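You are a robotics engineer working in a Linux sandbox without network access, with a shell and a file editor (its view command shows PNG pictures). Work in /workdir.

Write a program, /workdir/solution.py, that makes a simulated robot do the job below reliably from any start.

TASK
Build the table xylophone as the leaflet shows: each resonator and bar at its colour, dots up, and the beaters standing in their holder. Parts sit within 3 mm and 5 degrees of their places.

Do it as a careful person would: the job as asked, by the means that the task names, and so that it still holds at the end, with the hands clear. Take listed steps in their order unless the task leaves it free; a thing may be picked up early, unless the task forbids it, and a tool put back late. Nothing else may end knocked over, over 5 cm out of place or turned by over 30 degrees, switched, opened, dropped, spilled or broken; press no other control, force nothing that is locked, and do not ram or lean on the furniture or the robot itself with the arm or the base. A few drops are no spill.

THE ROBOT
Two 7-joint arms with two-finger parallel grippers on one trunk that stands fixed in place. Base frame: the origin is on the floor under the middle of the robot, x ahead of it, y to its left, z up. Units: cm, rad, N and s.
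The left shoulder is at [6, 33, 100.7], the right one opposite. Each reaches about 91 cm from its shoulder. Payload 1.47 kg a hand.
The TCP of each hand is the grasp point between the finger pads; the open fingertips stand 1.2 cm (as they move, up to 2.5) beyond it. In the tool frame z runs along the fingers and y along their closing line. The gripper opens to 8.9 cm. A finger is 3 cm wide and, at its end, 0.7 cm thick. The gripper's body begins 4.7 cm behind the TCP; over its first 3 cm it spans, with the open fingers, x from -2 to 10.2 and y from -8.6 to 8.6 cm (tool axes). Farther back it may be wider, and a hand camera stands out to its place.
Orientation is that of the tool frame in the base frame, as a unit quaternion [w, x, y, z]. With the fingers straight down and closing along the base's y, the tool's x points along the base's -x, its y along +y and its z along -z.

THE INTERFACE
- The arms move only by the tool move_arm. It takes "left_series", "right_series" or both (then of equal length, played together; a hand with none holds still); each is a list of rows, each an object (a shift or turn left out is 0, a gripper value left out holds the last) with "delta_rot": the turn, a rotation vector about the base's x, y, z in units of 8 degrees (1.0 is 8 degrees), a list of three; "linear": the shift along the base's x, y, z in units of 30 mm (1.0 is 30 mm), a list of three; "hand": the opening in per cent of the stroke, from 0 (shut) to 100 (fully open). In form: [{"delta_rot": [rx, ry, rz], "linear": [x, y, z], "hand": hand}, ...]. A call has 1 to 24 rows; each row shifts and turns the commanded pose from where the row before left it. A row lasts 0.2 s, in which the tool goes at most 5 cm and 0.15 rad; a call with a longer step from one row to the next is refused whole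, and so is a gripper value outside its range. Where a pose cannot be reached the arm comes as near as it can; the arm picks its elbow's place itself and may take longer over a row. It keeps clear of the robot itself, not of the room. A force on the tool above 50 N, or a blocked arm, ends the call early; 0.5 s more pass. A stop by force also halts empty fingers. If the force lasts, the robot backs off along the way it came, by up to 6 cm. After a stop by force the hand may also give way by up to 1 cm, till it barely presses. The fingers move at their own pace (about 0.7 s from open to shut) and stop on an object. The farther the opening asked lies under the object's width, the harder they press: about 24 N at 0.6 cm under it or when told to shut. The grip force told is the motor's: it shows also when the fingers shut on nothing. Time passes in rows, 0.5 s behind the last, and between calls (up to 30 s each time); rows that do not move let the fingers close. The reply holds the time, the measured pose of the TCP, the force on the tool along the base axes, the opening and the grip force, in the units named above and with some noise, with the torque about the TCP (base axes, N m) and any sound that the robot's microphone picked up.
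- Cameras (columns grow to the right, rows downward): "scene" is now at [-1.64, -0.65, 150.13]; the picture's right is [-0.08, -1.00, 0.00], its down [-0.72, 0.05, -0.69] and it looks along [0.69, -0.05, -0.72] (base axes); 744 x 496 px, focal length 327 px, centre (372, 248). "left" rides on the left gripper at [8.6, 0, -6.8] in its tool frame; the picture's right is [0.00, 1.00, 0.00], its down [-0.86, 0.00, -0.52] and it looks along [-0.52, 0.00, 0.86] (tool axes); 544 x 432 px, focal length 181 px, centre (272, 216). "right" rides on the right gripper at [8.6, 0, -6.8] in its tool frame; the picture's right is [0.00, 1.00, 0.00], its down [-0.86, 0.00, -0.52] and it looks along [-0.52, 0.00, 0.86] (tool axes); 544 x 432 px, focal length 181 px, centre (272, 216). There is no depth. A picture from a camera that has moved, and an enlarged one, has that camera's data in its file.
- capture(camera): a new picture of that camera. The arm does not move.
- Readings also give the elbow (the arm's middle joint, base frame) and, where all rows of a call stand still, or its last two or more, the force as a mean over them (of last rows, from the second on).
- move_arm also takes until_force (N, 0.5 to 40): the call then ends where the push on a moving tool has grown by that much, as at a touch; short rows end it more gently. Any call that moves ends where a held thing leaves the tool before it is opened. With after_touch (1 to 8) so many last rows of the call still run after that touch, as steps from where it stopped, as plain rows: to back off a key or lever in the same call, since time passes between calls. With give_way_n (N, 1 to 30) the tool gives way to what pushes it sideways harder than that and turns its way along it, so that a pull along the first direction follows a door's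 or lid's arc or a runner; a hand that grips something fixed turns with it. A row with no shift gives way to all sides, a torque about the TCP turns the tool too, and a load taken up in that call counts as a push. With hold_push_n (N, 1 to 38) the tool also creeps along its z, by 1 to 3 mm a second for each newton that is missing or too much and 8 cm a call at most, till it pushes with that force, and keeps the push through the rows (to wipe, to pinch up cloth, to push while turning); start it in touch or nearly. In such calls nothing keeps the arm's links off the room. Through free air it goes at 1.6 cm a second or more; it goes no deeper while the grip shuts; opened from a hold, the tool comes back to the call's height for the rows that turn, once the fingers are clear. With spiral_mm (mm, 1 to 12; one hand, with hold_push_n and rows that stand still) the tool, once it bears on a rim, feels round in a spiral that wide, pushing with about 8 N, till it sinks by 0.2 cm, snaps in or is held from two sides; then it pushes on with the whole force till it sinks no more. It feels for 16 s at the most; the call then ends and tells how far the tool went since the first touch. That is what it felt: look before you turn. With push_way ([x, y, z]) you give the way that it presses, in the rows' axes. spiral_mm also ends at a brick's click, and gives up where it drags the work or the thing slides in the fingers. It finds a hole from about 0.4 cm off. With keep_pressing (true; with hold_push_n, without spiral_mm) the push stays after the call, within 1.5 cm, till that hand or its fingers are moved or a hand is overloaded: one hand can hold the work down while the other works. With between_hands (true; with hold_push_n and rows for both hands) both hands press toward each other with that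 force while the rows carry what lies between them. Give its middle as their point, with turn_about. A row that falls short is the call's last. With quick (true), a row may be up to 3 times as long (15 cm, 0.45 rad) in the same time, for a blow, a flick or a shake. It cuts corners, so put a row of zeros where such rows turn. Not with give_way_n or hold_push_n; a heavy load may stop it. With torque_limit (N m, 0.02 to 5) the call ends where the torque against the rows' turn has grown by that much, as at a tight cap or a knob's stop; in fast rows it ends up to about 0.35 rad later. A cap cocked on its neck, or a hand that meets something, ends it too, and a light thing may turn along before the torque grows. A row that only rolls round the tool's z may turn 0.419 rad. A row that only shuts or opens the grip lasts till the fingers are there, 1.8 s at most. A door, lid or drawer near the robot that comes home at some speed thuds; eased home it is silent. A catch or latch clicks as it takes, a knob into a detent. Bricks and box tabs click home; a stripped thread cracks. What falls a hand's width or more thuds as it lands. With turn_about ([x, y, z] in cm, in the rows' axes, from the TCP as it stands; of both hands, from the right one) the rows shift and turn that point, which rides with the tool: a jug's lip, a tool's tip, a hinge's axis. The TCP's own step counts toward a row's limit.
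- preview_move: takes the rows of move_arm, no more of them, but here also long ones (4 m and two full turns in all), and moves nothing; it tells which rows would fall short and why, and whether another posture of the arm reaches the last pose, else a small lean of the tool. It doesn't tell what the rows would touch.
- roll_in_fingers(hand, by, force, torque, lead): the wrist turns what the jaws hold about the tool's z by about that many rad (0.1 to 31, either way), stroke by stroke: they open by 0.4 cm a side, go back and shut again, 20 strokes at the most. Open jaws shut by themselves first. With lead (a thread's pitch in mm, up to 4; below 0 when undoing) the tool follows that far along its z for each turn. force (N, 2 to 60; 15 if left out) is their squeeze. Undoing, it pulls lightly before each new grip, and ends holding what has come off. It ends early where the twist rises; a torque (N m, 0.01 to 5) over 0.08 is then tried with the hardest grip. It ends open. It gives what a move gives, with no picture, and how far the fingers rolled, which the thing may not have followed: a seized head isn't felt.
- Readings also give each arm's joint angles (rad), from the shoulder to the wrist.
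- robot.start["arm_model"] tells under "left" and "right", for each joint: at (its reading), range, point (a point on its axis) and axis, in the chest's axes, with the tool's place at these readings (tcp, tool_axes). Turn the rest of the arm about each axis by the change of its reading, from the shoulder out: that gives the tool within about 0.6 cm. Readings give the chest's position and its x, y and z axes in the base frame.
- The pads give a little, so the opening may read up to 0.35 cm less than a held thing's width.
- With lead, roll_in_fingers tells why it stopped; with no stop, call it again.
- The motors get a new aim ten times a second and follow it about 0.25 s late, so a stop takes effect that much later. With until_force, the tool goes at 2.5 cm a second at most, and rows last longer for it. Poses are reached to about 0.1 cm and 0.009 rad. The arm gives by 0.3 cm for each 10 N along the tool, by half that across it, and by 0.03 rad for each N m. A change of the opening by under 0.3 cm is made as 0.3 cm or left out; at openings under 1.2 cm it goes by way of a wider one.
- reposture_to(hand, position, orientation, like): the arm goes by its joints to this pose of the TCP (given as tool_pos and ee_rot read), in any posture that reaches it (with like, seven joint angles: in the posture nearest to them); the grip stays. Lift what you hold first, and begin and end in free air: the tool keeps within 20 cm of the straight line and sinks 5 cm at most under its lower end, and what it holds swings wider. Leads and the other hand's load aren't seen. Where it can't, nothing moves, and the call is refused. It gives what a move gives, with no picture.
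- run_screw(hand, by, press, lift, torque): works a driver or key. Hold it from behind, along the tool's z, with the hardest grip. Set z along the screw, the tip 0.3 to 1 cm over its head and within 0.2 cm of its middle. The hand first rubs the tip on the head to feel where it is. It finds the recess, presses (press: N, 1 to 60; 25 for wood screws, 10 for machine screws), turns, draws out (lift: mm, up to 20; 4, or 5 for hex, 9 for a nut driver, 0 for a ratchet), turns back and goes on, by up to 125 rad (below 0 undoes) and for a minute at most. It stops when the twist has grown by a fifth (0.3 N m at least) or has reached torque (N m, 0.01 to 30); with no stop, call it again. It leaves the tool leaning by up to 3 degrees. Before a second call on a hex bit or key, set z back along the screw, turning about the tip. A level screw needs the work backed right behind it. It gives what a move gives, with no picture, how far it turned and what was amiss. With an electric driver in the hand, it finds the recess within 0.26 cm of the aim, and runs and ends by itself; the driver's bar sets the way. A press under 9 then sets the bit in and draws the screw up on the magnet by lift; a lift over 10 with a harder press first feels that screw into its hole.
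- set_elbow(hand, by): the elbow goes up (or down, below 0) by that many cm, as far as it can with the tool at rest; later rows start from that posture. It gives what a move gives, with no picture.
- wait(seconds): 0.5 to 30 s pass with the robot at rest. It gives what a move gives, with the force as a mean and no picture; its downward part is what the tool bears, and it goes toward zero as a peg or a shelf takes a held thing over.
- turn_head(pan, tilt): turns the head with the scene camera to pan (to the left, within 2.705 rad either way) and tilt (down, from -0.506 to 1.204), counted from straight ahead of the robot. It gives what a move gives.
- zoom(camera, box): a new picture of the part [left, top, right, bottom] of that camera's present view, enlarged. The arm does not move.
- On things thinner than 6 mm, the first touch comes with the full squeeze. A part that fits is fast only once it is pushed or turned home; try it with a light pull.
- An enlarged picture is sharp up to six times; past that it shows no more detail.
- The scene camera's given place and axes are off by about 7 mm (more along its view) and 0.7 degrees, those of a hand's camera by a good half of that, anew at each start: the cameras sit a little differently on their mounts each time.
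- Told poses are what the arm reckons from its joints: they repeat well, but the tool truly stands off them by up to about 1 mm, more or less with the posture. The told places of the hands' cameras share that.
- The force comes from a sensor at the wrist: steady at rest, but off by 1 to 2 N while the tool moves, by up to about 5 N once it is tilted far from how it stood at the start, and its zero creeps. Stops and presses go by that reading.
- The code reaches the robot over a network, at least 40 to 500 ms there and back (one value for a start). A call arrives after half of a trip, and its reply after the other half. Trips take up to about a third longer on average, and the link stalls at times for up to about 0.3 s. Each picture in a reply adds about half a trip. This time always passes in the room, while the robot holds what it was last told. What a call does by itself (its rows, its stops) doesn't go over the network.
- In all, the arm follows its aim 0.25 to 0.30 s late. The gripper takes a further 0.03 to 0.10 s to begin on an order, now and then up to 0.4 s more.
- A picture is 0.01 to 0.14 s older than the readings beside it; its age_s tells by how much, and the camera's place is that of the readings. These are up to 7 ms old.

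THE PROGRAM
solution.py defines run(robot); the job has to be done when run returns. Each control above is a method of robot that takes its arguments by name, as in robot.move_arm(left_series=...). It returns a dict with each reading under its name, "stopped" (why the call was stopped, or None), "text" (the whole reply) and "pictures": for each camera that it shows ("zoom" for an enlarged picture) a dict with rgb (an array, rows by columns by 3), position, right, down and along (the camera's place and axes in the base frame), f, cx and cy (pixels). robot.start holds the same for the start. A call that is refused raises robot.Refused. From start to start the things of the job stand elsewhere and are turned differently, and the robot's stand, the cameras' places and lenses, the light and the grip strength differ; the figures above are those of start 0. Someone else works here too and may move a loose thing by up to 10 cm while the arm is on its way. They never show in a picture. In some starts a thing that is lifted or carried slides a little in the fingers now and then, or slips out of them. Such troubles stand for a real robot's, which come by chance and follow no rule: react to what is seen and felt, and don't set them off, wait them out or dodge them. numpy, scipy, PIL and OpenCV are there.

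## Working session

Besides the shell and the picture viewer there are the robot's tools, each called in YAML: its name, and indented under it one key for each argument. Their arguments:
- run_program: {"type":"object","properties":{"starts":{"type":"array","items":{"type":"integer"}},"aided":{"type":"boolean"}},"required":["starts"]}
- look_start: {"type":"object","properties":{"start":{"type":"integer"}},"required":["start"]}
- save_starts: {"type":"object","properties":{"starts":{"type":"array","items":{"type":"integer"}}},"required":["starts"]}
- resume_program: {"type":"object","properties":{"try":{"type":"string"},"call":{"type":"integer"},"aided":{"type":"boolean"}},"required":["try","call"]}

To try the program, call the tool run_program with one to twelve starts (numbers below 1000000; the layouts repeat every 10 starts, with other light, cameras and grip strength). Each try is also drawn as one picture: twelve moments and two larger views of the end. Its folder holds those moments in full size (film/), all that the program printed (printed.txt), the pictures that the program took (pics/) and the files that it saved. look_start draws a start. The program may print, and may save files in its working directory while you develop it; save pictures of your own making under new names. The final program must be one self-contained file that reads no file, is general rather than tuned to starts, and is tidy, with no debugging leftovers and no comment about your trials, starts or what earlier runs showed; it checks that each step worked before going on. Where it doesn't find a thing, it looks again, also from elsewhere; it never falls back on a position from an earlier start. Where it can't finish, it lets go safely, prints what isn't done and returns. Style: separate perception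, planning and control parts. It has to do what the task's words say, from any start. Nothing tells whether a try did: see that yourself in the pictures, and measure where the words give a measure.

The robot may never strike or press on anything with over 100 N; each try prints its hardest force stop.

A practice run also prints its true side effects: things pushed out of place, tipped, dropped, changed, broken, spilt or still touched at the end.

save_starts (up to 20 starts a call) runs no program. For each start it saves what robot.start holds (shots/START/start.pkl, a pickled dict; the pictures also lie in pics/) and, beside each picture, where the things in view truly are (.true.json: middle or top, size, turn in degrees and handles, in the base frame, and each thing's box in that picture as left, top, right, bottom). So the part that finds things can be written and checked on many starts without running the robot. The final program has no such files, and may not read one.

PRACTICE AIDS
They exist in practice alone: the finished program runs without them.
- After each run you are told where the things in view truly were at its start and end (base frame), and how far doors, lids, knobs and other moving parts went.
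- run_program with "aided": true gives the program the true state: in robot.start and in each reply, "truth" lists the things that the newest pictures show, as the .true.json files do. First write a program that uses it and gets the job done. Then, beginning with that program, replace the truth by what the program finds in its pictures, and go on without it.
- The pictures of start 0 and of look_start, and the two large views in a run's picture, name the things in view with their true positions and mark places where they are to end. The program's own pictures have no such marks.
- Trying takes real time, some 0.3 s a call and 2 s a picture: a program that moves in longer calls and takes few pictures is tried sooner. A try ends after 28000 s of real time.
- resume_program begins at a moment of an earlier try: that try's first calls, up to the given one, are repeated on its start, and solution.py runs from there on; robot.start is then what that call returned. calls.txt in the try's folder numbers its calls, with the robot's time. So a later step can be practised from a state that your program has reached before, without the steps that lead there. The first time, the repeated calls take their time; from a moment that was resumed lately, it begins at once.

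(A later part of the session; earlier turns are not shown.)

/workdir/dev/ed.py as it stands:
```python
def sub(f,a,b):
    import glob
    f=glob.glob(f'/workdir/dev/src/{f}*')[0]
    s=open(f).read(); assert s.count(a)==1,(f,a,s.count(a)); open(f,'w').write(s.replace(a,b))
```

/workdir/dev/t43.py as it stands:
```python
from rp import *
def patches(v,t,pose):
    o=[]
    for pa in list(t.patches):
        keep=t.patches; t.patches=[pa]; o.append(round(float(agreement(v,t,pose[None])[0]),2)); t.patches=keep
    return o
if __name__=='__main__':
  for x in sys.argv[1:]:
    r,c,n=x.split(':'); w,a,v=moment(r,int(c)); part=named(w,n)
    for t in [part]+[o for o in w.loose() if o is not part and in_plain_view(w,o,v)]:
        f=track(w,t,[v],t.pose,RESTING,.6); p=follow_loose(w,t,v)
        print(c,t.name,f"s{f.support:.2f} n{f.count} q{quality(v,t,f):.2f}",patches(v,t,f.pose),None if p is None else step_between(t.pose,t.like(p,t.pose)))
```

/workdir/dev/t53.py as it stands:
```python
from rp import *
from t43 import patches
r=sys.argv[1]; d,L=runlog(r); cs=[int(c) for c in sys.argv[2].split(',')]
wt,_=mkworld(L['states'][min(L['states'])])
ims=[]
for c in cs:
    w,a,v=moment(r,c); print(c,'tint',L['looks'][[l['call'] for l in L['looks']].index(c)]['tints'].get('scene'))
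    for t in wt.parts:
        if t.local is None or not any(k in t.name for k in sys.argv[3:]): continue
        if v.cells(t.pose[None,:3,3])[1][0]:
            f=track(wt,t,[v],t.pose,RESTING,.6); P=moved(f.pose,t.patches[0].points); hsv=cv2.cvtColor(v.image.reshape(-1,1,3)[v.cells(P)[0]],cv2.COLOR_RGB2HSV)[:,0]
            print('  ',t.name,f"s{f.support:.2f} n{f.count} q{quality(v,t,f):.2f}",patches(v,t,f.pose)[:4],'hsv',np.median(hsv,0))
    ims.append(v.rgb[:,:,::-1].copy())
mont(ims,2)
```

```bash
cd /workdir/dev; cat src/p6*
```

```text
# ======================================================================================
# The job
# ======================================================================================

TABLE_POINTS = [(68, y, USUAL_TABLE_HEIGHT + 2) for y in (0, 38, -38)]
HEAD_POSES = ((0.0, 0.8), (0.35, 0.65), (-0.35, 0.9))
MOST_MISSES, MOST_SETBACKS = 12, 11


class Stuck(Exception):
    """The job can't be finished."""


class Builder:
    def __init__(self, robot):
        self.link, self.world = Link(robot), World()
        self.arms = {hand: Arm(self.link, hand) for hand in HANDS}
        self.cameras = Cameras(self.link, self.arms, self.world)
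        chest = np.array(robot.start["chest position"])
        self.chains = {hand: Chain(robot.start["arm_model"][hand], chest) for hand in HANDS}
        self.area = self.gripped = None

    # ---- Getting about

    def withdraw(self, arm):
        pose, height = arm.pose, self.world.table_height
        if not arm.parked and height and gap_between(pose, ready_above(pose, height))[0] > 3:
            if not arm.follow(way_out(self.world, pose, arm.width)):
                arm.follow([ready_above(arm.pose, height)], CAREFUL)

    def park(self, *hands):
        for arm in map(self.arms.get, hands):
            if not arm.parked:
                self.withdraw(arm)
                arm.park()

    def set_out(self, hand, pose, joints):
        """Clears the other hand away and takes this one to a ready pose, in the given posture."""
        self.park(*[other for other in HANDS if other != hand])
        self.withdraw(self.arms[hand])
        self.arms[hand].reposture(pose, joints)
        return self.arms[hand]

    def visit(self, hand, poses):
        """Views of the open hand's camera from each of the poses."""
        waypoints = [ready_above(poses[0], self.world.table_height)] + poses
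        joints = self.chains[hand].posture_for(waypoints, self.world.obstacles())
        if joints is None:
            raise Setback(f"the {hand} arm can't get to its viewpoints")
        arm = self.set_out(hand, waypoints[0], joints)
        for pose in poses:
            arm.go([pose], opening=STROKE)
            yield self.cameras.look(hand)

    # ---- Finding things

    def sight_frame(self, view, doubt=STANDING):
        pose = follow_frame(self.world, view, doubt)
        if pose is None:
            raise Setback("the frame isn't where it was")
        self.world.frame.put(pose)

    def find_frame(self):
        """Looks for the bare frame, which also gives the table's height."""
        world = self.world
        for pan, tilt in HEAD_POSES:
            views = self.cameras.scene(TABLE_POINTS[:1], pan, tilt)
            pose = search(world, world.frame, views, USUAL_TABLE_HEIGHT + np.arange(-9, 10, 1.5), UNCALIBRATED)
            if pose is not None:
                return world.stand_frame(pose)
        raise Setback("the frame isn't to be seen")

    def calibrate_hand(self, hand):
        """Finds how the hand's camera sits on its mount, and where the frame is as it sees it."""
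        world, frame, arm, sightings = self.world, self.world.frame, self.arms[hand], []
        for view in self.visit(hand, viewpoints(frame.pose, arm.side)):
            self.sight_frame(view, UNCALIBRATED)
            sightings.append((frame_marks(world, view, frame.pose), None))
            sightings.append((finger_marks(view, arm.pose, arm.width), arm.pose))
        self.cameras.mounts[hand], pose = calibrate(sightings, levelled(frame.pose), (2, 2, 2, 0.03, 0.03, 2))
        world.stand_frame(pose)

    def calibrate_scene(self):
        world, known = self.world, self.world.frame.pose
        view, = self.cameras.scene([known[:3, 3]])
        self.sight_frame(view, UNCALIBRATED)
        marks = frame_marks(world, view, world.frame.pose)
        self.cameras.mounts["scene"], _ = calibrate([(marks, None)], known, [1e-3] * 6)
        world.stand_frame(known)

    def get_bearings(self):
        """Finds the frame and calibrates all cameras on it."""
        self.park(*HANDS)
        self.find_frame()
        for hand in HANDS:
            self.calibrate_hand(hand)
        self.park(*HANDS)
        self.calibrate_scene()

    def look_for_lost(self, views):
        world = self.world
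        for part in world.lost():
            part.put(search(world, part, views, [world.table_height]))

    def check_seat(self, part, view):
        """Notes a part that the view shows in its seat, else counts it as lost; tells whether it is seated."""
        world = self.world
        self.sight_frame(view)
        if (pose := seated_pose(world, part, view)) is not None:
            world.note_seated(part, pose)
        else:
            part.forget()
        return part in world.seated

    def visit_seat(self, part):
        hand, pose = seat_viewpoint(self.world, part)
        view, = self.visit(hand, [pose])
        self.check_seat(part, view)
        return view

    def survey(self, due=()):
        """Checks where the loose parts are and looks for the lost ones; those that are due may be in their seats."""
        world = self.world
        self.park(*HANDS)
        views = self.cameras.scene(TABLE_POINTS)
        with suppress(Setback):
            self.sight_frame(views[0])
        for part in world.loose():
            part.put(confirm(world, part, views))
        strays = world.lost()
        self.look_for_lost(views)
        for pan, tilt in HEAD_POSES[1:]:
            if world.lost():
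                self.look_for_lost(self.cameras.scene(TABLE_POINTS, pan, tilt))
        self.examine_finds(strays, thorough=bool(due))
        strays = world.lost()
        self.search_by_hand(due, views)
        self.examine_finds(strays, thorough=True)

    def search_by_hand(self, due, scene_views):
        """Looks for due parts that are lost: in their seats, behind things, and leaning on things."""
        world = self.world
        views = [self.visit_seat(part) for part in due if part in world.lost()]
        for arm in self.arms.values():
            if any(part in due for part in world.lost()):
                for view in self.visit(arm.hand, search_poses(world.table_height, arm.side)):
                    self.look_for_lost([view])
                    views.append(view)
        for part in due:
            if part in world.lost():
                part.put(search_leaning(world, part, scene_views, views))

    def examine_finds(self, strays, thorough):
        """Examines the strays that have turned up; unless thorough, only those that don't lie the usual way."""
        for part in self.world.loose():
            if part in strays and (thorough or abs(part.pose[2, 2] - part.rests[0][2, 2]) > 0.1):
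                with suppress(Setback):
                    self.examine(part)

    def examine(self, part):
        """Looks from two sides at a part that has strayed, since one view can't tell how it lies."""
        world, middle = self.world, moved(part.pose, part.middle)
        hand, poses = stray_viewpoints(world, middle)
        views = [self.cameras.close_up(hand, view, middle, 2.5) for view in self.visit(hand, poses)]
        pose = search_closely(world, part, views)
        part.put(search_leaning(world, part, views) if pose is None else pose)

    def inspect(self):
        """Looks over the bars and beaters, and from close by at any that isn't plainly in its seat."""
        world = self.world
        self.park(*HANDS)
        view, = self.cameras.scene([world.frame.pose[:3, 3]])
        self.sight_frame(view)
        for part in [part for part in world.bars + world.beaters if seated_pose(world, part, view) is None]:
            del world.seated[part]
            part.forget()
            self.visit_seat(part)

    def watch(self, arm, part, neighbours):
        """Looks anew at a part that the hand is heading for; tells whether things are much as they were."""
        world, view = self.world, self.cameras.look(arm.hand)
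        others = [other for other in world.loose() if other is not part and in_plain_view(world, other, view)]
        for thing in [part] + others * neighbours:
            pose = follow_loose(world, thing, view)
            if pose is not None:
                distance, angle = gap_between(thing.like(pose, thing.pose), thing.pose)
                thing.put(pose if distance < 1.0 and angle < 10 else None)
            elif thing is part:
                part.forget()
            if thing in world.lost():
                return False
        return True

    # ---- Moving a part

    def home_in(self, arm, plan, tolerances):
        """Comes to just above the part, with a new look for each tolerance; gives the tool's pose at the part."""
        self.set_out(plan.hand, plan.approach[0], plan.joints)
        arm.go(plan.approach[1:], opening=plan.opening)
        for count, tolerance in enumerate(tolerances):
            if not self.watch(arm, plan.part, neighbours=not count):
                raise Setback("things aren't where they were")
            target = plan.part.like(plan.part.pose, plan.carry[0] @ inv(plan.grasp.pose)) @ plan.grasp.pose
            arm.align(above(target, 2.5), np.zeros((1, 3)), tolerance)
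        return target

    def drag(self, arm, plan):
        """Draws a part to its spot with the shut fingers pressed on its top."""
        part, offset = plan.part, (plan.carry[-1] - plan.carry[0])[:3, 3]
        self.home_in(arm, plan, [0.3])
        if arm.lower(3.3, 3.0) < 0.15:
            raise Setback(f"the fingers didn't meet the {part.name}")
        arm.wipe(offset, 6.0)
        part.put(shift(*offset) @ part.pose)
        arm.go([above(arm.aim, 7.5)], CAREFUL)
        if not self.watch(arm, part, neighbours=True):
            raise Setback(f"the {part.name} didn't slide as planned")

    def take(self, arm, plan):
        part, grasp = plan.part, plan.grasp
        target = self.home_in(arm, plan, [0.3, min((plan.opening - grasp.width) / 5, 0.15)])
        if isinstance(part, Beater):
            arm.lower(arm.pose[2, 3] - target[2, 3] - 0.4)
            arm.lower(0.9, 3.0, (0.1, 1.0))
            arm.go([above(arm.aim, 0.15)], CAREFUL)
        else:
            arm.lower(arm.pose[2, 3] - target[2, 3], pace=(0.4, 1.0))
        if arm.pose[2, 3] > target[2, 3] + 0.45:
            raise Setback(f"the fingers met something beside the {part.name}")
        arm.grip(grasp.width - 1.0)
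        if not -0.45 < arm.width - grasp.width < 0.3:
            arm.grip(plan.opening)
            raise Setback(f"the fingers didn't get the {part.name}")
        held = inv(arm.pose) @ target @ inv(grasp.pose)
        centred = np.r_[0, (inv(grasp.pose) - held)[1, 3], 0, 0, 0, 0]
        self.gripped = nudged(held, centred)
        part.put(arm.pose @ self.gripped, arm)

    def holds(self, arm, plan):
        return arm.width > plan.grasp.width - 0.5

    def sight_held(self, arm, plan, *views):
        pose = follow_held(self.world, plan.part, views, arm.pose @ self.gripped) if self.holds(arm, plan) else None
        if pose is None:
            raise Setback(f"the {plan.part.name} isn't in the fingers as it was")
        plan.part.put(pose, arm)
        distance, angle = gap_between(plan.part.local, self.gripped)
        if distance > 0.2 or angle > 2:
            self.gripped = plan.part.local

    def tool_for(self, part, goal):
        """The tool's pose that brings the held part to the goal."""
        return part.like(goal, part.pose) @ inv(part.local)

    def aim(self, arm, plan):
        """Looks at the held part and the frame from close by; gives the tool's pose that seats the part."""
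        world, part = self.world, plan.part
        for _ in range(4):
            view = self.cameras.look(arm.hand)
            self.sight_held(arm, plan, view)
            self.sight_frame(view)
            seated = self.tool_for(part, world.seat(part))
            hover = raised(seated, part.entry + 0.45)
            station = lookout(world, part, hover, moved(inv(arm.pose), view.eye))
            if gap_between(arm.pose, station)[0] < (0.8 if station is hover else 1.6):
                break
            arm.go([station], CAREFUL)
        return self.aim_closely(arm, plan, view) if isinstance(part, Beater) else seated

    def aim_closely(self, arm, plan, view):
        """The same for a beater, from a close-up, with a lead: a stick that grazes the rim swings towards the hand."""
        world, beater = self.world, plan.part
        tip, = moved(beater.pose, beater.mating_points())
        close_up = self.cameras.close_up(arm.hand, view, tip)
        self.sight_held(arm, plan, view, close_up)
        world.frame.put(follow_hole(world, beater, close_up))
        lead = 0.08 * unit((tip - view.eye) * (1, 1, 0))
        return shift(*lead) @ self.tool_for(beater, world.seat(beater))

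    def insert(self, arm, plan):
        """Lowers the held part into its seat, as far as the hand has room to let go; gives the opening."""
        world, part, misses = self.world, plan.part, []
        while len(misses) < MOST_MISSES:
            seated = self.aim(arm, plan)
            hover, points = raised(seated, part.entry + 0.45), moved(part.local, part.mating_points())
            arm.align(shift(*next_offset(misses)) @ hover, points, 0.07)
            misses.append((moved(arm.pose, points) - moved(hover, points)).mean(axis=0))
            release = release_for(world.obstacles([part]), seated, plan.grasp, part.drop)
            height, opening, _ = release or (part.drop, plan.grasp.openings[-1], 0)
            left = arm.lower(arm.pose[2, 3] - seated[2, 3] - height)
            expected, view = part.pose, self.cameras.look(arm.hand)
            self.sight_held(arm, plan, view)
            seat = part.like(world.seat(part), part.pose)
            errors = moved(part.pose, part.mating_points()) - moved(seat, part.mating_points())
            if max(left + height, errors[:, 2].max()) < max(height + 0.3, part.entry - part.hold):
                return opening
            if isinstance(part, Beater):
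                rim = moved(seat, part.mating_points())[0, 2] + part.entry
                self.gripped = inv(arm.pose) @ by_touch(part, expected, view.eye, rim)
            arm.go([raised(arm.aim, hover[2, 3] - arm.pose[2, 3] + 0.3)], CAREFUL)
        raise Setback(f"the {part.name} doesn't go in")

    def fit(self, arm, plan):
        world, part = self.world, plan.part
        arm.grip(self.insert(arm, plan))
        part.put(part.like(world.seat(part), part.pose))
        for rise in (5.0, 3.0):
            arm.go([raised(arm.aim, rise)], CAREFUL)
            if self.check_seat(part, self.cameras.look(arm.hand)):
                return
        raise Setback(f"the {part.name} isn't in its seat")

    def lay(self, arm, plan, spot):
        """Sets the held part down on a spot of the table that the hand is above, and lets go."""
        part = plan.part
        with suppress(Setback):
            self.sight_held(arm, plan, self.cameras.look(arm.hand))
        arm.follow([above(self.tool_for(part, spot), 0.8)], CAREFUL)
        arm.lower(1.4, 3.0, (0.12, 1.0))
        part.put(part.like(spot, part.pose))
        arm.grip(plan.opening)
        arm.go([above(arm.aim, 4.0)], CAREFUL)
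        self.watch(arm, part, neighbours=False)

    def put_back(self, arm, plan):
        """Takes a part that is still held back the way it came; failing that, sets it down on the spot."""
        *way, last = plan.carry[1:-1]
        rise = above(arm.aim, max(last[2, 3] - arm.pose[2, 3], 0))
        if self.holds(arm, plan) and arm.follow([rise, *way[::-1], above(plan.carry[0], 2.0)], CAREFUL):
            return self.lay(arm, plan, plan.carry[0] @ inv(plan.grasp.pose))
        if self.holds(arm, plan):
            arm.lower(arm.pose[2, 3] - self.world.table_height, 3.0)
            arm.grip(plan.opening)
        plan.part.forget()

    def carry_out(self, plan):
        arm, part = self.arms[plan.hand], plan.part
        if plan.dragged:
            return self.drag(arm, plan)
        try:
            self.take(arm, plan)
            arm.go([above(arm.aim, 2.0)], CAREFUL)
            arm.go(plan.carry[1:-1] + [above(plan.carry[-1], 1.2 + (part.entry if plan.spot is None else 0))])
            if plan.spot is None:
                self.fit(arm, plan)
            else:
                self.lay(arm, plan, plan.spot)
        finally:
            if part.holder is arm:
                self.put_back(arm, plan)

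    # ---- The steps of the leaflet

    def complete(self, step):
        """Seats all parts of a step, and looks over the table anew after each setback."""
        world, failed, unsure = self.world, [], False
        for _ in range(2 * len(step) + 2 * MOST_SETBACKS):
            plan = None
            try:
                if unsure or any(part in step for part in world.lost()):
                    self.survey(step)
                if all(part in world.seated for part in step):
                    return
                known = [part for part in world.loose() if part in step]
                plan = known and plan_next(world, self.chains, known, self.area, failed)
                if not plan and unsure:
                    break
                unsure = not plan
                if plan:
                    self.carry_out(plan)
                    failed = [other for other in failed if other.part is not plan.part]
            except Setback as setback:
                print(f"Trying again: {setback}.")
                failed, unsure = failed + [plan] * bool(plan), True
        left_over = [part.name for part in step if part not in world.seated]
        raise Stuck("no way was found for the " + " and the ".join(left_over))

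    def clear_overhang(self):
        """Moves the beaters that would be hard to get at once the bars are on."""
        world = self.world
        for beater in world.beaters:
            for _ in range(3):
                try:
                    if beater in world.loose() and (plan := plan_ahead(world, self.chains, beater, self.area)):
                        self.carry_out(plan)
                    break
                except Setback as setback:
                    print(f"Trying again: {setback}.")
                    self.survey()

    def get_ready(self):
        for _ in range(3):
            try:
                self.get_bearings()
                self.survey()
                things = [self.world.frame] + self.world.loose()
                corners = [moved(thing.pose, skin(thing.solids[0], 9))[:, :2] for thing in things]
                self.area = cv2.convexHull(np.concatenate(corners).astype(np.float32))
                return
            except Setback as setback:
                print(f"Trying again: {setback}.")
        raise Stuck("the robot can't get its bearings")

    def build(self):
        world = self.world
        self.get_ready()
        for step in (world.resonators[:4], world.resonators[4:], world.rails):
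            self.complete(step)
        self.clear_overhang()
        for _ in range(3):
            for step in (world.bars[:4], world.bars[4:], world.beaters):
                self.complete(step)
            self.inspect()
            if len(world.seated) == len(world.parts):
                return


def run(robot):
    builder = Builder(robot)
    try:
        builder.build()
    except (Stuck, Setback) as reason:
        print(f"Stopped: {reason}.")
    with suppress(Setback):
        builder.park(*HANDS)
    missing = [part.name for part in builder.world.parts if part not in builder.world.seated]
    print("Not in place: " + ", ".join(missing) if missing else "The xylophone is built.")
```

```bash
cd /workdir/dev; export OMP_NUM_THREADS=1; cp -r src src_v8; python3 t53.py 029_start63 27 "pink bar" "pink res"; 
PYTHONPATH=. python3 - <<'E'
from ed import sub
sub('p3','''    """Gives back the red that overexposure cuts off, without which orange would look yellow."""
    red, green, blue = cv2.split(rgb.astype(np.float32))
    cut = (red > 248) & (green < 205) & (blue < 100)
    return cv2.merge([np.where(cut, np.maximum(red, 1.8 * green), red), green, blue])
''','''    """Gives back the red that overexposure cuts off, without which orange would look yellow and pink pale."""
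    red, green, blue = cv2.split(rgb.astype(np.float32))
    orange, pink = (green < 205) & (blue < 100), (green < 228) & (blue > green + 15)
    least = (red > 248) * green * (1.8 * orange + 1.45 * pink).astype(np.float32)
    return cv2.merge([np.maximum(red, least), green, blue])
''')
E
python3 t53.py 029_start63 27 "pink bar" "pink res"
```

```text
27 tint [154.1  156.01 150.76]
   pink bar s0.83 n161 q0.48 [0.32, 1.03, 0.0, 0.0] hsv [313.76   0.16   1.28]
27 tint [154.1  156.01 150.76]
   pink bar s0.98 n190 q1.01 [1.03, 1.03, 0.0, 0.0] hsv [340.14   0.31   1.56]
```

```bash
cd /workdir/dev; cat src/p4*
```

```text
# ======================================================================================
# Planning
# ======================================================================================

HANDS, STROKE = ("left", "right"), 8.9
READY_X, READY_HEIGHT, USUAL_TABLE_HEIGHT = 60.0, 32.0, 75.0


def pointing(azimuth, pitch):
    """The tool pitched forward from straight down, its camera on top and its fingers level."""
    return turn(Z, azimuth) @ turn(Y, -pitch) @ turn(X, 180)


def above(tool, height):
    """The tool drawn up by a height, along the faces of its finger pads."""
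    way = Z - tool[2, 1] * tool[:3, 1]
    return shift(*way * height / way[2]) @ tool


class Chain:
    """The kinematics of one arm. Like the robot, it follows a path with the least joint motion."""

    LONGEST_STRETCH, TOOL_LENGTH, WRIST_OFFSET = 63.6, 24.7, 7.6

    def __init__(self, model, chest):
        self.axes, self.points = unit(np.array(model["axis"], float)), np.array(model["point"]) + chest
        self.zero, self.limits = np.array(model["at"]), np.array(model["range"])
        self.tool = shift(*np.add(model["tcp"], chest))
        self.tool[:3, :3] = Rotation.from_matrix(np.transpose(model["tool_axes"])).as_matrix()
        self.shoulder = self.points[0]

    def forward(self, joints):
        """The tool's pose, and each joint's axis and a point on it."""
        rotation, offset, axes, points = np.eye(3), np.zeros(3), [], []
        for axis, point, angle in zip(self.axes, self.points, joints - self.zero):
            axes.append(rotation @ axis)
            points.append(rotation @ point + offset)
            rotation = rotation @ cv2.Rodrigues(axis * angle)[0]
            offset = points[-1] - rotation @ point
        pose = shift(*offset)
        pose[:3, :3] = rotation
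        return pose @ self.tool, np.array(axes), np.array(points)

    def solve(self, joints, target, rounds):
        """Joints near the given ones that reach the target, with the points of the arm; or None."""
        for _ in range(rounds):
            pose, axes, points = self.forward(joints)
            error = np.r_[target[:3, 3] - pose[:3, 3], 25 * cv2.Rodrigues(target[:3, :3] @ pose[:3, :3].T)[0].ravel()]
            if norm(error) < 0.05:
                return joints, points
            jacobian = np.c_[np.cross(axes, pose[:3, 3] - points), 25 * axes].T
            step = jacobian.T @ np.linalg.solve(jacobian @ jacobian.T + 0.3 * np.eye(6), error)
            joints = joints + step * min(1, 0.5 / np.abs(step).max())
        return None

    def strain(self, poses):
        """How uncomfortable each pose of the tool is; infinite where it is of no use."""
        reach, fingers = poses[..., :3, 3] - self.shoulder, poses[..., :3, 2]
        along = (reach * fingers).sum(axis=-1)
        across = norm(reach - along[..., None] * fingers, axis=-1)
        stretch = np.hypot(along - self.TOOL_LENGTH, across - self.WRIST_OFFSET)
        slant = norm(fingers[..., :2], axis=-1) - (fingers[..., :2] * unit(reach[..., :2])).sum(axis=-1)
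        roll = np.abs(poses[..., 2, 1])
        usable = (stretch < self.LONGEST_STRETCH) & (slant < 1.0) & (fingers[..., 2] < -0.3) & (roll < 0.45)
        return np.where(usable, np.maximum(stretch - 59, 0) ** 2 / 25 + 1.5 * slant + roll, np.inf)

    def postures(self, pose):
        """Some postures with the elbow up that reach the pose."""
        found = []
        wrists = ((0, 0.5), (0, -0.5), (1.2, 0.6), (-1.2, 0.6))
        for (swing, elbow), (roll, bend) in product(((0.3, 0), (0.7, -0.7), (-0.1, 0.7), (-1.0, 1.2)), wrists):
            seed = np.array([swing, 0.6, elbow, 1.6, roll, bend, -roll])
            relative = inv(self.forward(seed)[0]) @ pose
            seed[6] += np.arctan2(relative[1, 0] - relative[0, 1], relative[0, 0] + relative[1, 1]) * self._roll_sign()
            solved = self.solve(seed, pose, 30)
            if solved:
                joints = np.where(self.limits[:, 1] > np.pi, solved[0], (solved[0] + np.pi) % (2 * np.pi) - np.pi)
                if all(np.abs(joints - other).max() > 0.25 for other in found):
                    found.append(joints)
        return found

    def _roll_sign(self):
        return np.sign(self.axes[6] @ self.tool[:3, 2])

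    def follow(self, joints, poses, obstacles):
        """How awkward it is to follow the poses from these joints, and the joints at each; or None."""
        track, arms = [], []
        for pose in poses:
            solved = self.solve(joints, pose, 8)
            if not solved or np.abs(solved[0] - joints).max() > 0.6:
                return None
            joints, points = solved
            if np.minimum(joints - self.limits[:, 0], self.limits[:, 1] - joints).min() < 0.12:
                return None
            track.append(joints)
            arms.append(points)
        track, arms = np.array(track), np.array(arms)
        elbows, wrists = arms[:, 3], arms[:, 4]
        forearms = np.concatenate([wrists + share * (elbows - wrists) for share in (0, 0.2, 0.5, 1)])
        room = obstacles.distance(forearms, 12).min() - 6.5
        inward = (np.sign(self.shoulder[1]) * (self.shoulder[1] - elbows[:, 1])).max()
        if room < 0 or inward > 22 or track[:, 5].min() < -1.3:
            return None
        margin = np.minimum(track - self.limits[:, 0], self.limits[:, 1] - track).min()
        steps = np.abs(np.diff(track, axis=0, prepend=track[:1]))
        bend = np.hypot(track[:, 1], track[:, 5]).min()
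        cost = (np.exp(-margin / 0.25) + np.exp(-bend / 0.2) + 0.5 * np.exp(-room / 1.5)
                + 2 * steps.max() + 0.03 * steps.sum()
                + 0.03 * max(inward - 5, 0) + 0.03 * max(self.shoulder[2] - elbows[:, 2].min(), 0))
        return cost, track

    def posture_for(self, waypoints, obstacles):
        """The best joints at the first waypoint for following them all; or None.

        Small differences grow where the upper arm passes upright, so the postures beside it must do too.
        """
        poses = poses_along(waypoints, 3.0, 6.0)
        backwards = [self.follow(joints, poses[::-1], obstacles) for joints in self.postures(poses[-1])]
        starts = [track[-1] for _, track in filter(None, backwards)] + self.postures(poses[0])
        forwards = [self.follow(joints, poses, obstacles) for joints in starts]
        swivel = np.array([0.15, 0, -0.15, 0, 0, 0, 0])
        for _, track in sorted(filter(None, forwards), key=lambda option: option[0]):
            if all(self.follow(track[0] + side * swivel, poses, obstacles) for side in (-1, 1)):
                return track[0]
        return None


# The tool's pose in the part's frame, the part's width there, and the openings worth trying.
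Grasp = namedtuple("Grasp", "pose width openings cost")


def grasp_at(corner, pitch, width, plays, cost, rest=np.eye(4)):
    """The grasp that puts the lowest corner of the fingers at a point, while the part is in the given pose."""
    pose = shift(*corner) @ pointing(0, pitch) @ shift(np.copysign(1.5, pitch), 0, -finger_tip(width))
    return Grasp(inv(rest) @ pose, width, [round(min(width + play, STROKE), 1) for play in plays], cost)


def resonator_grasps(part):
    """By the collar when it stands or lies, by the tube when it is overturned, or by both its ends."""
    width, plays = 2 * part.RADIUS, (1.5, 0.9, 0.45)
    standing = [grasp_at(((pitch - 45) / 100, 0, -1.2), pitch, width, plays, abs(pitch - 50) / 50)
                for pitch in (50, 58, 42, 34, 26, 66)]
    lying = [grasp_at((pitch / 30 - 1.5 + 0.65 * way, 0, 0.8), pitch, width, plays, 0.5 + abs(pitch - 50) / 100,
                      turn(Z, 90 - 90 * way) @ part.rests[1])
             for way, pitches in ((1, (55, 45, 20, 0)), (-1, (40, 20, 0))) for pitch in pitches]
    overturned = [grasp_at((x, 0, part.length - 2.2), pitch, 2 * part.TUBE, (2.2, 1.5), 0.5, part.rests[2])
                  for x, pitch in ((-0.5, 58), (-0.3, 65), (1.1, -20), (1.0, -30))]
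    endwise = [grasp_at((-1.5, part.length / 2, -depth), 0, part.length, (1.5, 0.7), 1.5 - depth, turn(X, 90))
               for depth in (0.6, 0.0)]
    return standing + lying + overturned + endwise


def rail_grasps(part):
    """By two neighbouring pins, whether these point up, towards the hand or away from it."""
    ways = [(0.4, part.FELT + 0.3, pitch, abs(pitch - 58) / 20, np.eye(4)) for pitch in (58, 52, 63)]
    ways += [(x, 0.22, pitch, 2.0, turn(Z, yaw) @ part.rests[1])
             for x, pitch, yaw in ((-2.6, 65, 0), (-2.8, 59, 0), (2.2, 0, 180), (2.2, 4, 180))]
    width = part.PIN_SPACING + 2 * part.PIN
    return [grasp_at((x, pins * part.PIN_SPACING, z), pitch, width, (1.6, 0.8), cost + 2 * abs(pins), rest)
            for x, z, pitch, cost, rest in ways for pins in (0, -1, 1)]


def bar_grasps(part):
    """Across it, with the hand over any of its four long faces."""
    flat, on_edge = (2 * part.HALF_WIDTH, (1.3, 0.8, 0.36)), (part.THICKNESS, (2.0, 1.3, 0.8))
    return [grasp_at((-back, 0, -0.2), pitch, *(on_edge if roll % 180 else flat), abs(pitch - 56) / 25 + back ** 2 / 25,
                     turn(X, roll) @ shift(z=part.THICKNESS / 2))
            for roll in (0, 90, 180, 270) for pitch in (56, 62, 66, 48, 38, 25)
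            for back in np.arange(0, min(part.half_length - 1.5, 8), 1.5)]


def beater_grasps(part):
    """By the stick, with the fingertips as low as the things about it allow."""
    rest = part.rests[0]
    return [grasp_at((down, 0, floor), pitch, 2 * part.STICK, (2.4, 1.6, 0.9),
                     abs(pitch - 42) / 40 + abs(down - 8) / 15 + 2 * (floor - 0.2), rest)
            for pitch in (42, 52, 30) for down in (8.0, 5.5, 3.2) for floor in (0.2, 0.4, 0.58, 0.76)]


GRASPS = {Resonator: resonator_grasps, Rail: rail_grasps, Bar: bar_grasps, Beater: beater_grasps}


@lru_cache(maxsize=None)
def hand_skin(width):
    fingers, rest = gripper(width)
    return (np.concatenate([skin(solid, 0.6) for solid in fingers]),
            np.concatenate([skin(solid, 1.7) for solid in rest]))


def hand_room(obstacles, pose, width):
    """The hand's distance from the obstacles beyond the least that is allowed."""
    fingers, rest = hand_skin(round(width, 1))
    room = obstacles.distance(moved(pose, fingers), 2.5).min() + 0.03
    return room if room < 0 else min(room, obstacles.distance(moved(pose, rest), 3.0).min() - 0.35)


def is_free(obstacles, waypoints, spacing, width, room, load=None, load_room=0.0):
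    """Whether the hand, and the points of its load, keep their room all along the way."""
    return all(hand_room(obstacles, pose, width) > room
               and (load is None or obstacles.distance(moved(pose, load), 2).min() > load_room)
               for pose in poses_along(waypoints, spacing, 6.0)[1:])


def route(obstacles, start, end, width, lifts, load=None):
    """The lowest free way up, across and down, as waypoints; or None.

    lifts are the least at both ends. Where something overhangs the start, the way leads back first.
    """
    off, over = above(start, lifts[0]), above(end, lifts[1])
    if not (is_free(obstacles, [start, off], 1.2, width, 0) and is_free(obstacles, [end, over], 1.2, width, 0)):
        return None
    for way in ([off], [off, shift(-5) @ off]):
        for height in np.arange(min(off[2, 3], over[2, 3]), 122, 1.5):
            first, last = (above(pose, max(0, height - pose[2, 3])) for pose in (way[-1], over))
            if is_free(obstacles, [first, last], 2.0, width, 1.0, load, 1.4):
                if all(is_free(obstacles, leg, 1.2, width, 0, load, -0.15) for leg in (way + [first], [over, last])):
                    return [start] + way * (len(way) > 1) + [first, last, end]
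                break
    return None


def release_for(obstacles, pose, grasp, drop):
    """The least height above a pose, with the opening, at which the hand can let go; or None."""
    for height in np.arange(0.1, drop + 0.01, 0.3):
        for opening in grasp.openings:
            room = hand_room(obstacles, above(pose, height), opening)
            if room > (0 if opening == grasp.openings[-1] else 0.25):
                return height, opening, room
    return None


def ready_above(pose, table_height):
    """A pose high above and short of everything, in which the arm may change its posture."""
    return shift(min(READY_X - pose[0, 3], 0), 0, table_height + READY_HEIGHT - pose[2, 3]) @ pose


def way_out(world, pose, width):
    """Waypoints that take an empty hand from a pose to a ready pose."""
    obstacles, ready = world.obstacles(), ready_above(pose, world.table_height)
    routes = (route(obstacles, pose @ shift(z=-back), ready, width, (3.0, 0)) for back in (0, 4, 8))
    return next(filter(None, routes), [above(pose, 12), ready])


def viewpoints(frame_pose, side):
    """Two quite different poses from which a hand (side 1: the left) sees the whole frame."""
    x, y, z = frame_pose[:3, 3]
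    return [shift(x - 9, y + 14 * side, z + 15) @ pointing(-35 * side, 40),
            shift(x - 8, y + 3 * side, z + 13) @ pointing(-20 * side, 45) @ turn(Z, -45 * side)]


def search_poses(table_height, side):
    """Poses from which a hand (side 1: the left) sees its half of the table, also behind things."""
    return [shift(x, y * side, table_height + 24) @ pointing(azimuth * side, pitch)
            for x, y, azimuth, pitch in ((58, 8, -10, 35), (62, 40, 0, 40), (76, 34, -10, 55))]


def seat_viewpoint(world, part):
    """The nearer hand, and a pose from which it sees a part's seat."""
    x, y, _ = world.seat(part)[:3, 3]
    return HANDS[int(y < 0)], shift(x - 8, y, world.table_height + 25) @ pointing(0, 50)


def stray_viewpoints(world, point):
    """The nearer hand, and two poses from which it sees a point from different sides."""
    spot = shift(np.clip(point[0], 56, 85), point[1], world.table_height + 26)
    return HANDS[int(point[1] < 0)], [spot @ turn(Z, azimuth) @ shift(-18) @ pointing(0, 50) for azimuth in (-40, 40)]


def lookout(world, part, hover, eye):
    """The tool's pose from which to aim: for a beater, one that shows its tip clear of other wood."""
    if isinstance(part, Beater):
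        others, tip = Solids(world.solids([part], 0.6)), moved(part.local, part.mating_points())
        for offset in sorted(lattice(0, np.arange(-7, 1), (0, 2, 4)), key=norm):
            pose = shift(*offset) @ hover
            if not others.hide(moved(pose, eye), moved(pose, 3 * tip - 2 * eye))[0]:
                return pose
    return hover


def next_offset(misses):
    """The sideways offset from the aim that is likeliest to find the seat, after those that missed it."""
    offsets = lattice(np.linspace(-0.5, 0.5, 21), np.linspace(-0.5, 0.5, 21), 0)
    odds = np.exp(-norm(offsets, axis=1) / 0.15)
    for miss in misses:
        odds *= 1 - 0.85 * np.exp(-(norm((offsets - miss)[:, :2], axis=1) / 0.11) ** 2)
    return offsets[odds.argmax()]


# approach: from the ready pose to where the hand looks at the part; carry: from the grasp to the release.
Plan = namedtuple("Plan", "cost hand part grasp opening joints approach carry spot dragged", defaults=[False])
Option = namedtuple("Option", "cost pose opening")


class Planner:
    """Plans the moves of one part while all the others stay where they are."""

    def __init__(self, world, chains, part, failed=(), ahead=False):
        self.world, self.chains, self.part = world, chains, part
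        self.failed = [(plan.hand, plan.carry[0], plan.carry[-1]) for plan in failed if plan.part is part]
        self.obstacles, self.grasps = world.obstacles([part], ahead), GRASPS[type(part)](part)
        self.points = np.concatenate([skin(solid, 1.0) for solid in part.solids])
        twists = np.array([turn(Z, twist) for twist in part.twists])
        self.tools = twists @ np.array([grasp.pose for grasp in self.grasps])[:, None]
        self.known = {}

    def _pick(self, tool, grasp):
        for opening in grasp.openings:
            room = hand_room(self.obstacles, tool, opening)
            if room > 0.12:
                return Option(0.7 * np.exp(-room / 0.3) + 0.3 * np.exp(grasp.width - opening), tool, opening)
        return None

    def _place(self, tool, grasp, drop):
        release = release_for(self.obstacles, tool, grasp, drop)
        if not release:
            return None
        height, opening, room = release
        return Option(0.25 * height + 0.3 * np.exp(-room / 0.3), above(tool, height), opening)

    def _options(self, hand, index, pose, drop=None):
        """The few most comfortable ways to take the part at a pose or, given a drop, to leave it."""
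        key = hand, index, pose.tobytes(), drop
            tools, grasp = pose @ self.tools[index], self.grasps[index]
            strains, self.known[key] = self.chains[hand].strain(tools), []
            for strain, tool in sorted(zip(strains, tools), key=lambda pair: pair[0]):
                if strain == np.inf or len(self.known[key]) == 5:
                    break
                option = self._pick(tool, grasp) if drop is None else self._place(tool, grasp, drop)
                if option:
                    self.known[key].append(option._replace(cost=option.cost + strain))

    def _strains(self, pose):
        """For each hand and grasp, the least strain of holding the part in a pose."""
        return np.array([self.chains[hand].strain(pose @ self.tools).min(axis=1) for hand in HANDS])

    def _bounds(self, start, goal):
        """For each hand and grasp, a lower bound on the cost of a transfer from reach alone."""
        return [grasp.cost for grasp in self.grasps] + self._strains(start) + self._strains(goal)

    def _pick_costs(self):
        """For each hand and grasp, the least cost of taking the part where it lies."""
        def least(hand, index):
            return min((option.cost for option in self._options(hand, index, self.part.pose)), default=np.inf)

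        return np.array([[grasp.cost + least(hand, index) for index, grasp in enumerate(self.grasps)]
                         for hand in HANDS])

    def _pairings(self, start, goal, drop, limit):
        """The ways to take the part at the start and let it go at the goal, cheapest first."""
        bounds, found = self._bounds(start, goal), []
        for bound, (side, index) in sorted(zip(bounds.ravel(), np.ndindex(bounds.shape))) + [(limit, (0, 0))]:
            found.sort(key=lambda pairing: pairing[0])
            while found and found[0][0] < min(bound + 0.6, limit):
                yield found.pop(0)
            if bound >= limit:
                return
            hand, grasp = HANDS[side], self.grasps[index]
            for pick in self._options(hand, index, start):
                for place in self._options(hand, index, goal, drop):
                    swing = gap_between(pick.pose, place.pose)[1]
                    found.append((grasp.cost + pick.cost + place.cost + swing / 300, hand, grasp, pick, place))

    def _way_in(self, hand, start, carry, opening):
        """The posture and the approach for a carry that begins with the part at the start; or None."""
        lift = max(9.0, moved(start, self.points)[:, 2].max() + 6.0 - carry[0][2, 3])
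        approach = route(self.obstacles, ready_above(carry[0], self.world.table_height), carry[0], opening, (0, lift))
        joints = approach and self.chains[hand].posture_for(approach + carry[1:], self.obstacles)
        return None if joints is None else (joints, approach[:-1] + [above(carry[0], lift)])

    def transfer(self, start, spot=None, limit=10.0):
        """A plan that takes the part from the start to its seat, or to a spot on the table; or None."""
        part, tried = self.part, []
        goal, entry, drop = (self.world.seat(part), part.entry, part.drop) if spot is None else (spot, 0.0, 0.15)
        for cost, hand, grasp, pick, place in self._pairings(start, goal, drop, limit):
            if any(hand == other and gap_between(pick.pose, a)[1] + gap_between(place.pose, b)[1] < 15
                   and gap_between(pick.pose, a)[0] < 1 for other, a, b in tried + self.failed):
                continue
            tried.append((hand, pick.pose, place.pose))
            load = moved(inv(grasp.pose), self.points)
            carry = route(self.obstacles, pick.pose, place.pose, grasp.width, (2.0, entry + 1.5), load)
            if carry and (way_in := self._way_in(hand, start, carry, pick.opening)):
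                return Plan(cost, hand, part, grasp, pick.opening, *way_in, carry, spot)
            if len(tried) > 14:
                break
        return None

    def spots(self, area):
        """Resting poses within the area (a polygon), each with the room that it has about it."""
        shape = np.concatenate([skin(solid, 2.5) for solid in self.part.solids])
        places = lattice(np.arange(50, 80, 2.5), np.arange(-42, 43, 6), self.world.table_height)
        others, found = Solids(self.world.solids([self.part])), []
        for place, lay in product(places, self.part.halfway if self.part.overturned() else self.part.lays):
            spot = shift(*place - moved(lay, shape).mean(axis=0) * (1, 1, 0)) @ lay
            points = moved(spot, shape)
            ends = points[np.r_[points[:, :2].argmin(axis=0), points[:, :2].argmax(axis=0)], :2]
            inside = min(cv2.pointPolygonTest(area, tuple(end), True) for end in ends)
            if inside > -0.5:
                found.append((spot, others.distance(points, min(inside + 2.5, 5.0)).min()))
        return [(spot, room) for spot, room in found if room > 2.0]

    def by_way_of_table(self, area, limit, onward=None):
        """A plan that lays the part on a spot from which this or an onward planner gets it to its seat; or None."""
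        start, seat, onward, picks = self.part.pose, self.world.seat(self.part), onward or self, self._pick_costs()
        ranked = [((picks + self._strains(spot)).min() + min(self._bounds(spot, seat).min(), 20) + 3 / room, spot)
                  for spot, room in self.spots(area) if gap_between(spot, start) > (1.0, 0)]
        for bound, spot in sorted(ranked, key=lambda option: option[0])[:20]:
            if bound < np.inf and (self.part.overturned() or onward.transfer(spot, limit=limit)):
                if plan := self.transfer(start, spot, limit):
                    return plan
        return None

    def aside(self, area, crowd):
        """A plan that lays the part on a roomy spot, well away from a crowd of solids; or None."""
        start, picks = self.part.pose, self._pick_costs()
        ranked = [((picks + self._strains(spot)).min() + 6 / room, spot) for spot, room in self.spots(area)
                  if crowd.distance(moved(spot, self.points), 8.0).min() > 7.0]
        ranked.sort(key=lambda option: option[0])
        plans = (self.transfer(start, spot) for bound, spot in ranked[:10] if bound < np.inf)
        return next(filter(None, plans), None)

    def _slides(self, area):
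        """The shifts along the table that give the part clearly more room, the best first."""
        start, others, found = self.part.pose, Solids(self.world.solids([self.part])), []

        def room_and_depth(offset):
            middle = moved(start, self.part.middle) + offset
            return (others.distance(moved(start, self.points) + offset, 2.5).min(),
                    min(cv2.pointPolygonTest(area, tuple(middle[:2]), True), 4.0))

        first_room, first_depth = room_and_depth(0)
        for angle in heading(start[:3, 0]) + np.arange(0, 360, 15):
            for offset in np.outer(np.arange(1, 21), turn(Z, angle)[:3, 0]):
                room, depth = room_and_depth(offset)
                if room < min(first_room, 0.3) - 0.1 or depth < first_depth - 3:
                    break
                found.append((0.06 * norm(offset) - room - 0.1 * depth, room, offset))
        return [offset for _, room, offset in sorted(found, key=lambda slide: slide[0]) if room > first_room + 0.5]

    def drag(self, area):
        """A plan that draws a low part clear of its neighbours, with the shut fingers on its top; or None."""
        part, middle = self.part, moved(self.part.pose, self.part.middle)
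        points, everything = moved(part.pose, self.points), self.world.obstacles()
        top = points[norm((points - middle)[:, :2], axis=1) < 1.2, 2].max()
        slides = self._slides(area)[:6] if top < self.world.table_height + 3.8 else []
        tools = [shift(*middle[:2], top) @ turn(Z, azimuth) @ grasp_at((0, 0, 0), pitch, 0, (), 0).pose
                 for azimuth in range(-90, 91, 15) for pitch in (50, 35, 62)]
        tools = [tool for tool in tools if hand_room(everything, above(tool, 0.4), 0) > 0.1]
        for offset in slides:
            strokes = [np.array([tool, shift(*offset) @ tool]) for tool in tools]
            options = [(self.chains[hand].strain(stroke).sum(), hand, list(stroke))
                       for hand in HANDS for stroke in strokes]
            for cost, hand, stroke in sorted(options, key=lambda option: option[0])[:8]:
                clear = cost < np.inf and is_free(self.obstacles, stroke, 1.2, 0, 0)
                if clear and (way_in := self._way_in(hand, part.pose, stroke, 0)):
                    grasp = Grasp(inv(part.pose) @ stroke[0], 0, [0], 0)
                    return Plan(cost, hand, part, grasp, 0, *way_in, stroke, shift(*offset) @ part.pose, dragged=True)
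        return None


def plan_next(world, chains, parts, area, failed):
    """A plan that moves one of the parts, if need be in a way that has failed before, or else makes room."""
    plan = plan_move(world, chains, parts, area, failed)
    if failed and not plan:
        plan = plan_move(world, chains, parts, area, [])
    return plan or plan_room(world, chains, parts, area, failed)


def plan_move(world, chains, parts, area, failed):
    """A plan for one of the parts, or None: an easy way before an awkward one, straight before roundabout."""
    planners = [Planner(world, chains, part, failed) for part in parts]
    for planner in planners:
        troublesome = planner.part.leaning(world.table_height) or len(planner.failed) > 2
        if troublesome and (plan := planner.by_way_of_table(area, 10.0)):
            return plan
    for limit in (2.6, 10.0):
        for planner in planners:
            if plan := planner.transfer(planner.part.pose, limit=limit):
                return plan
        for planner in planners:
            if plan := planner.by_way_of_table(area, limit + 0.6):
                return plan
    return None


def plan_ahead(world, chains, part, area):
    """A plan that moves a part which will be hard to get at once the bars overhang the table; or None."""
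    now, later = Planner(world, chains, part), Planner(world, chains, part, ahead=True)
    if later.transfer(part.pose, limit=1.5):
        return None
    return now.by_way_of_table(area, 3.2, later) or now.by_way_of_table(area, 10.0, later)


def plan_room(world, chains, parts, area, failed):
    """A plan that drags one of the parts clear, or takes their nearest neighbour out of the way; or None."""
    for part in parts:
        failed_drags = sum(plan.dragged for plan in failed if plan.part is part)
        if failed_drags < 3 and (plan := Planner(world, chains, part).drag(area)):
            return plan
    crowd = Solids([solid for part in parts for solid in posed(part.pose, part.solids)])
    planners = [Planner(world, chains, other) for other in world.loose() if other not in parts]
    gaps = [crowd.distance(moved(planner.part.pose, planner.points), 6.0).min() for planner in planners]
    for gap, planner in sorted(zip(gaps, planners), key=lambda pair: pair[0]):
        plan = gap < 6.0 and planner.aside(area, crowd)
        if plan:
            return plan
    return None
```

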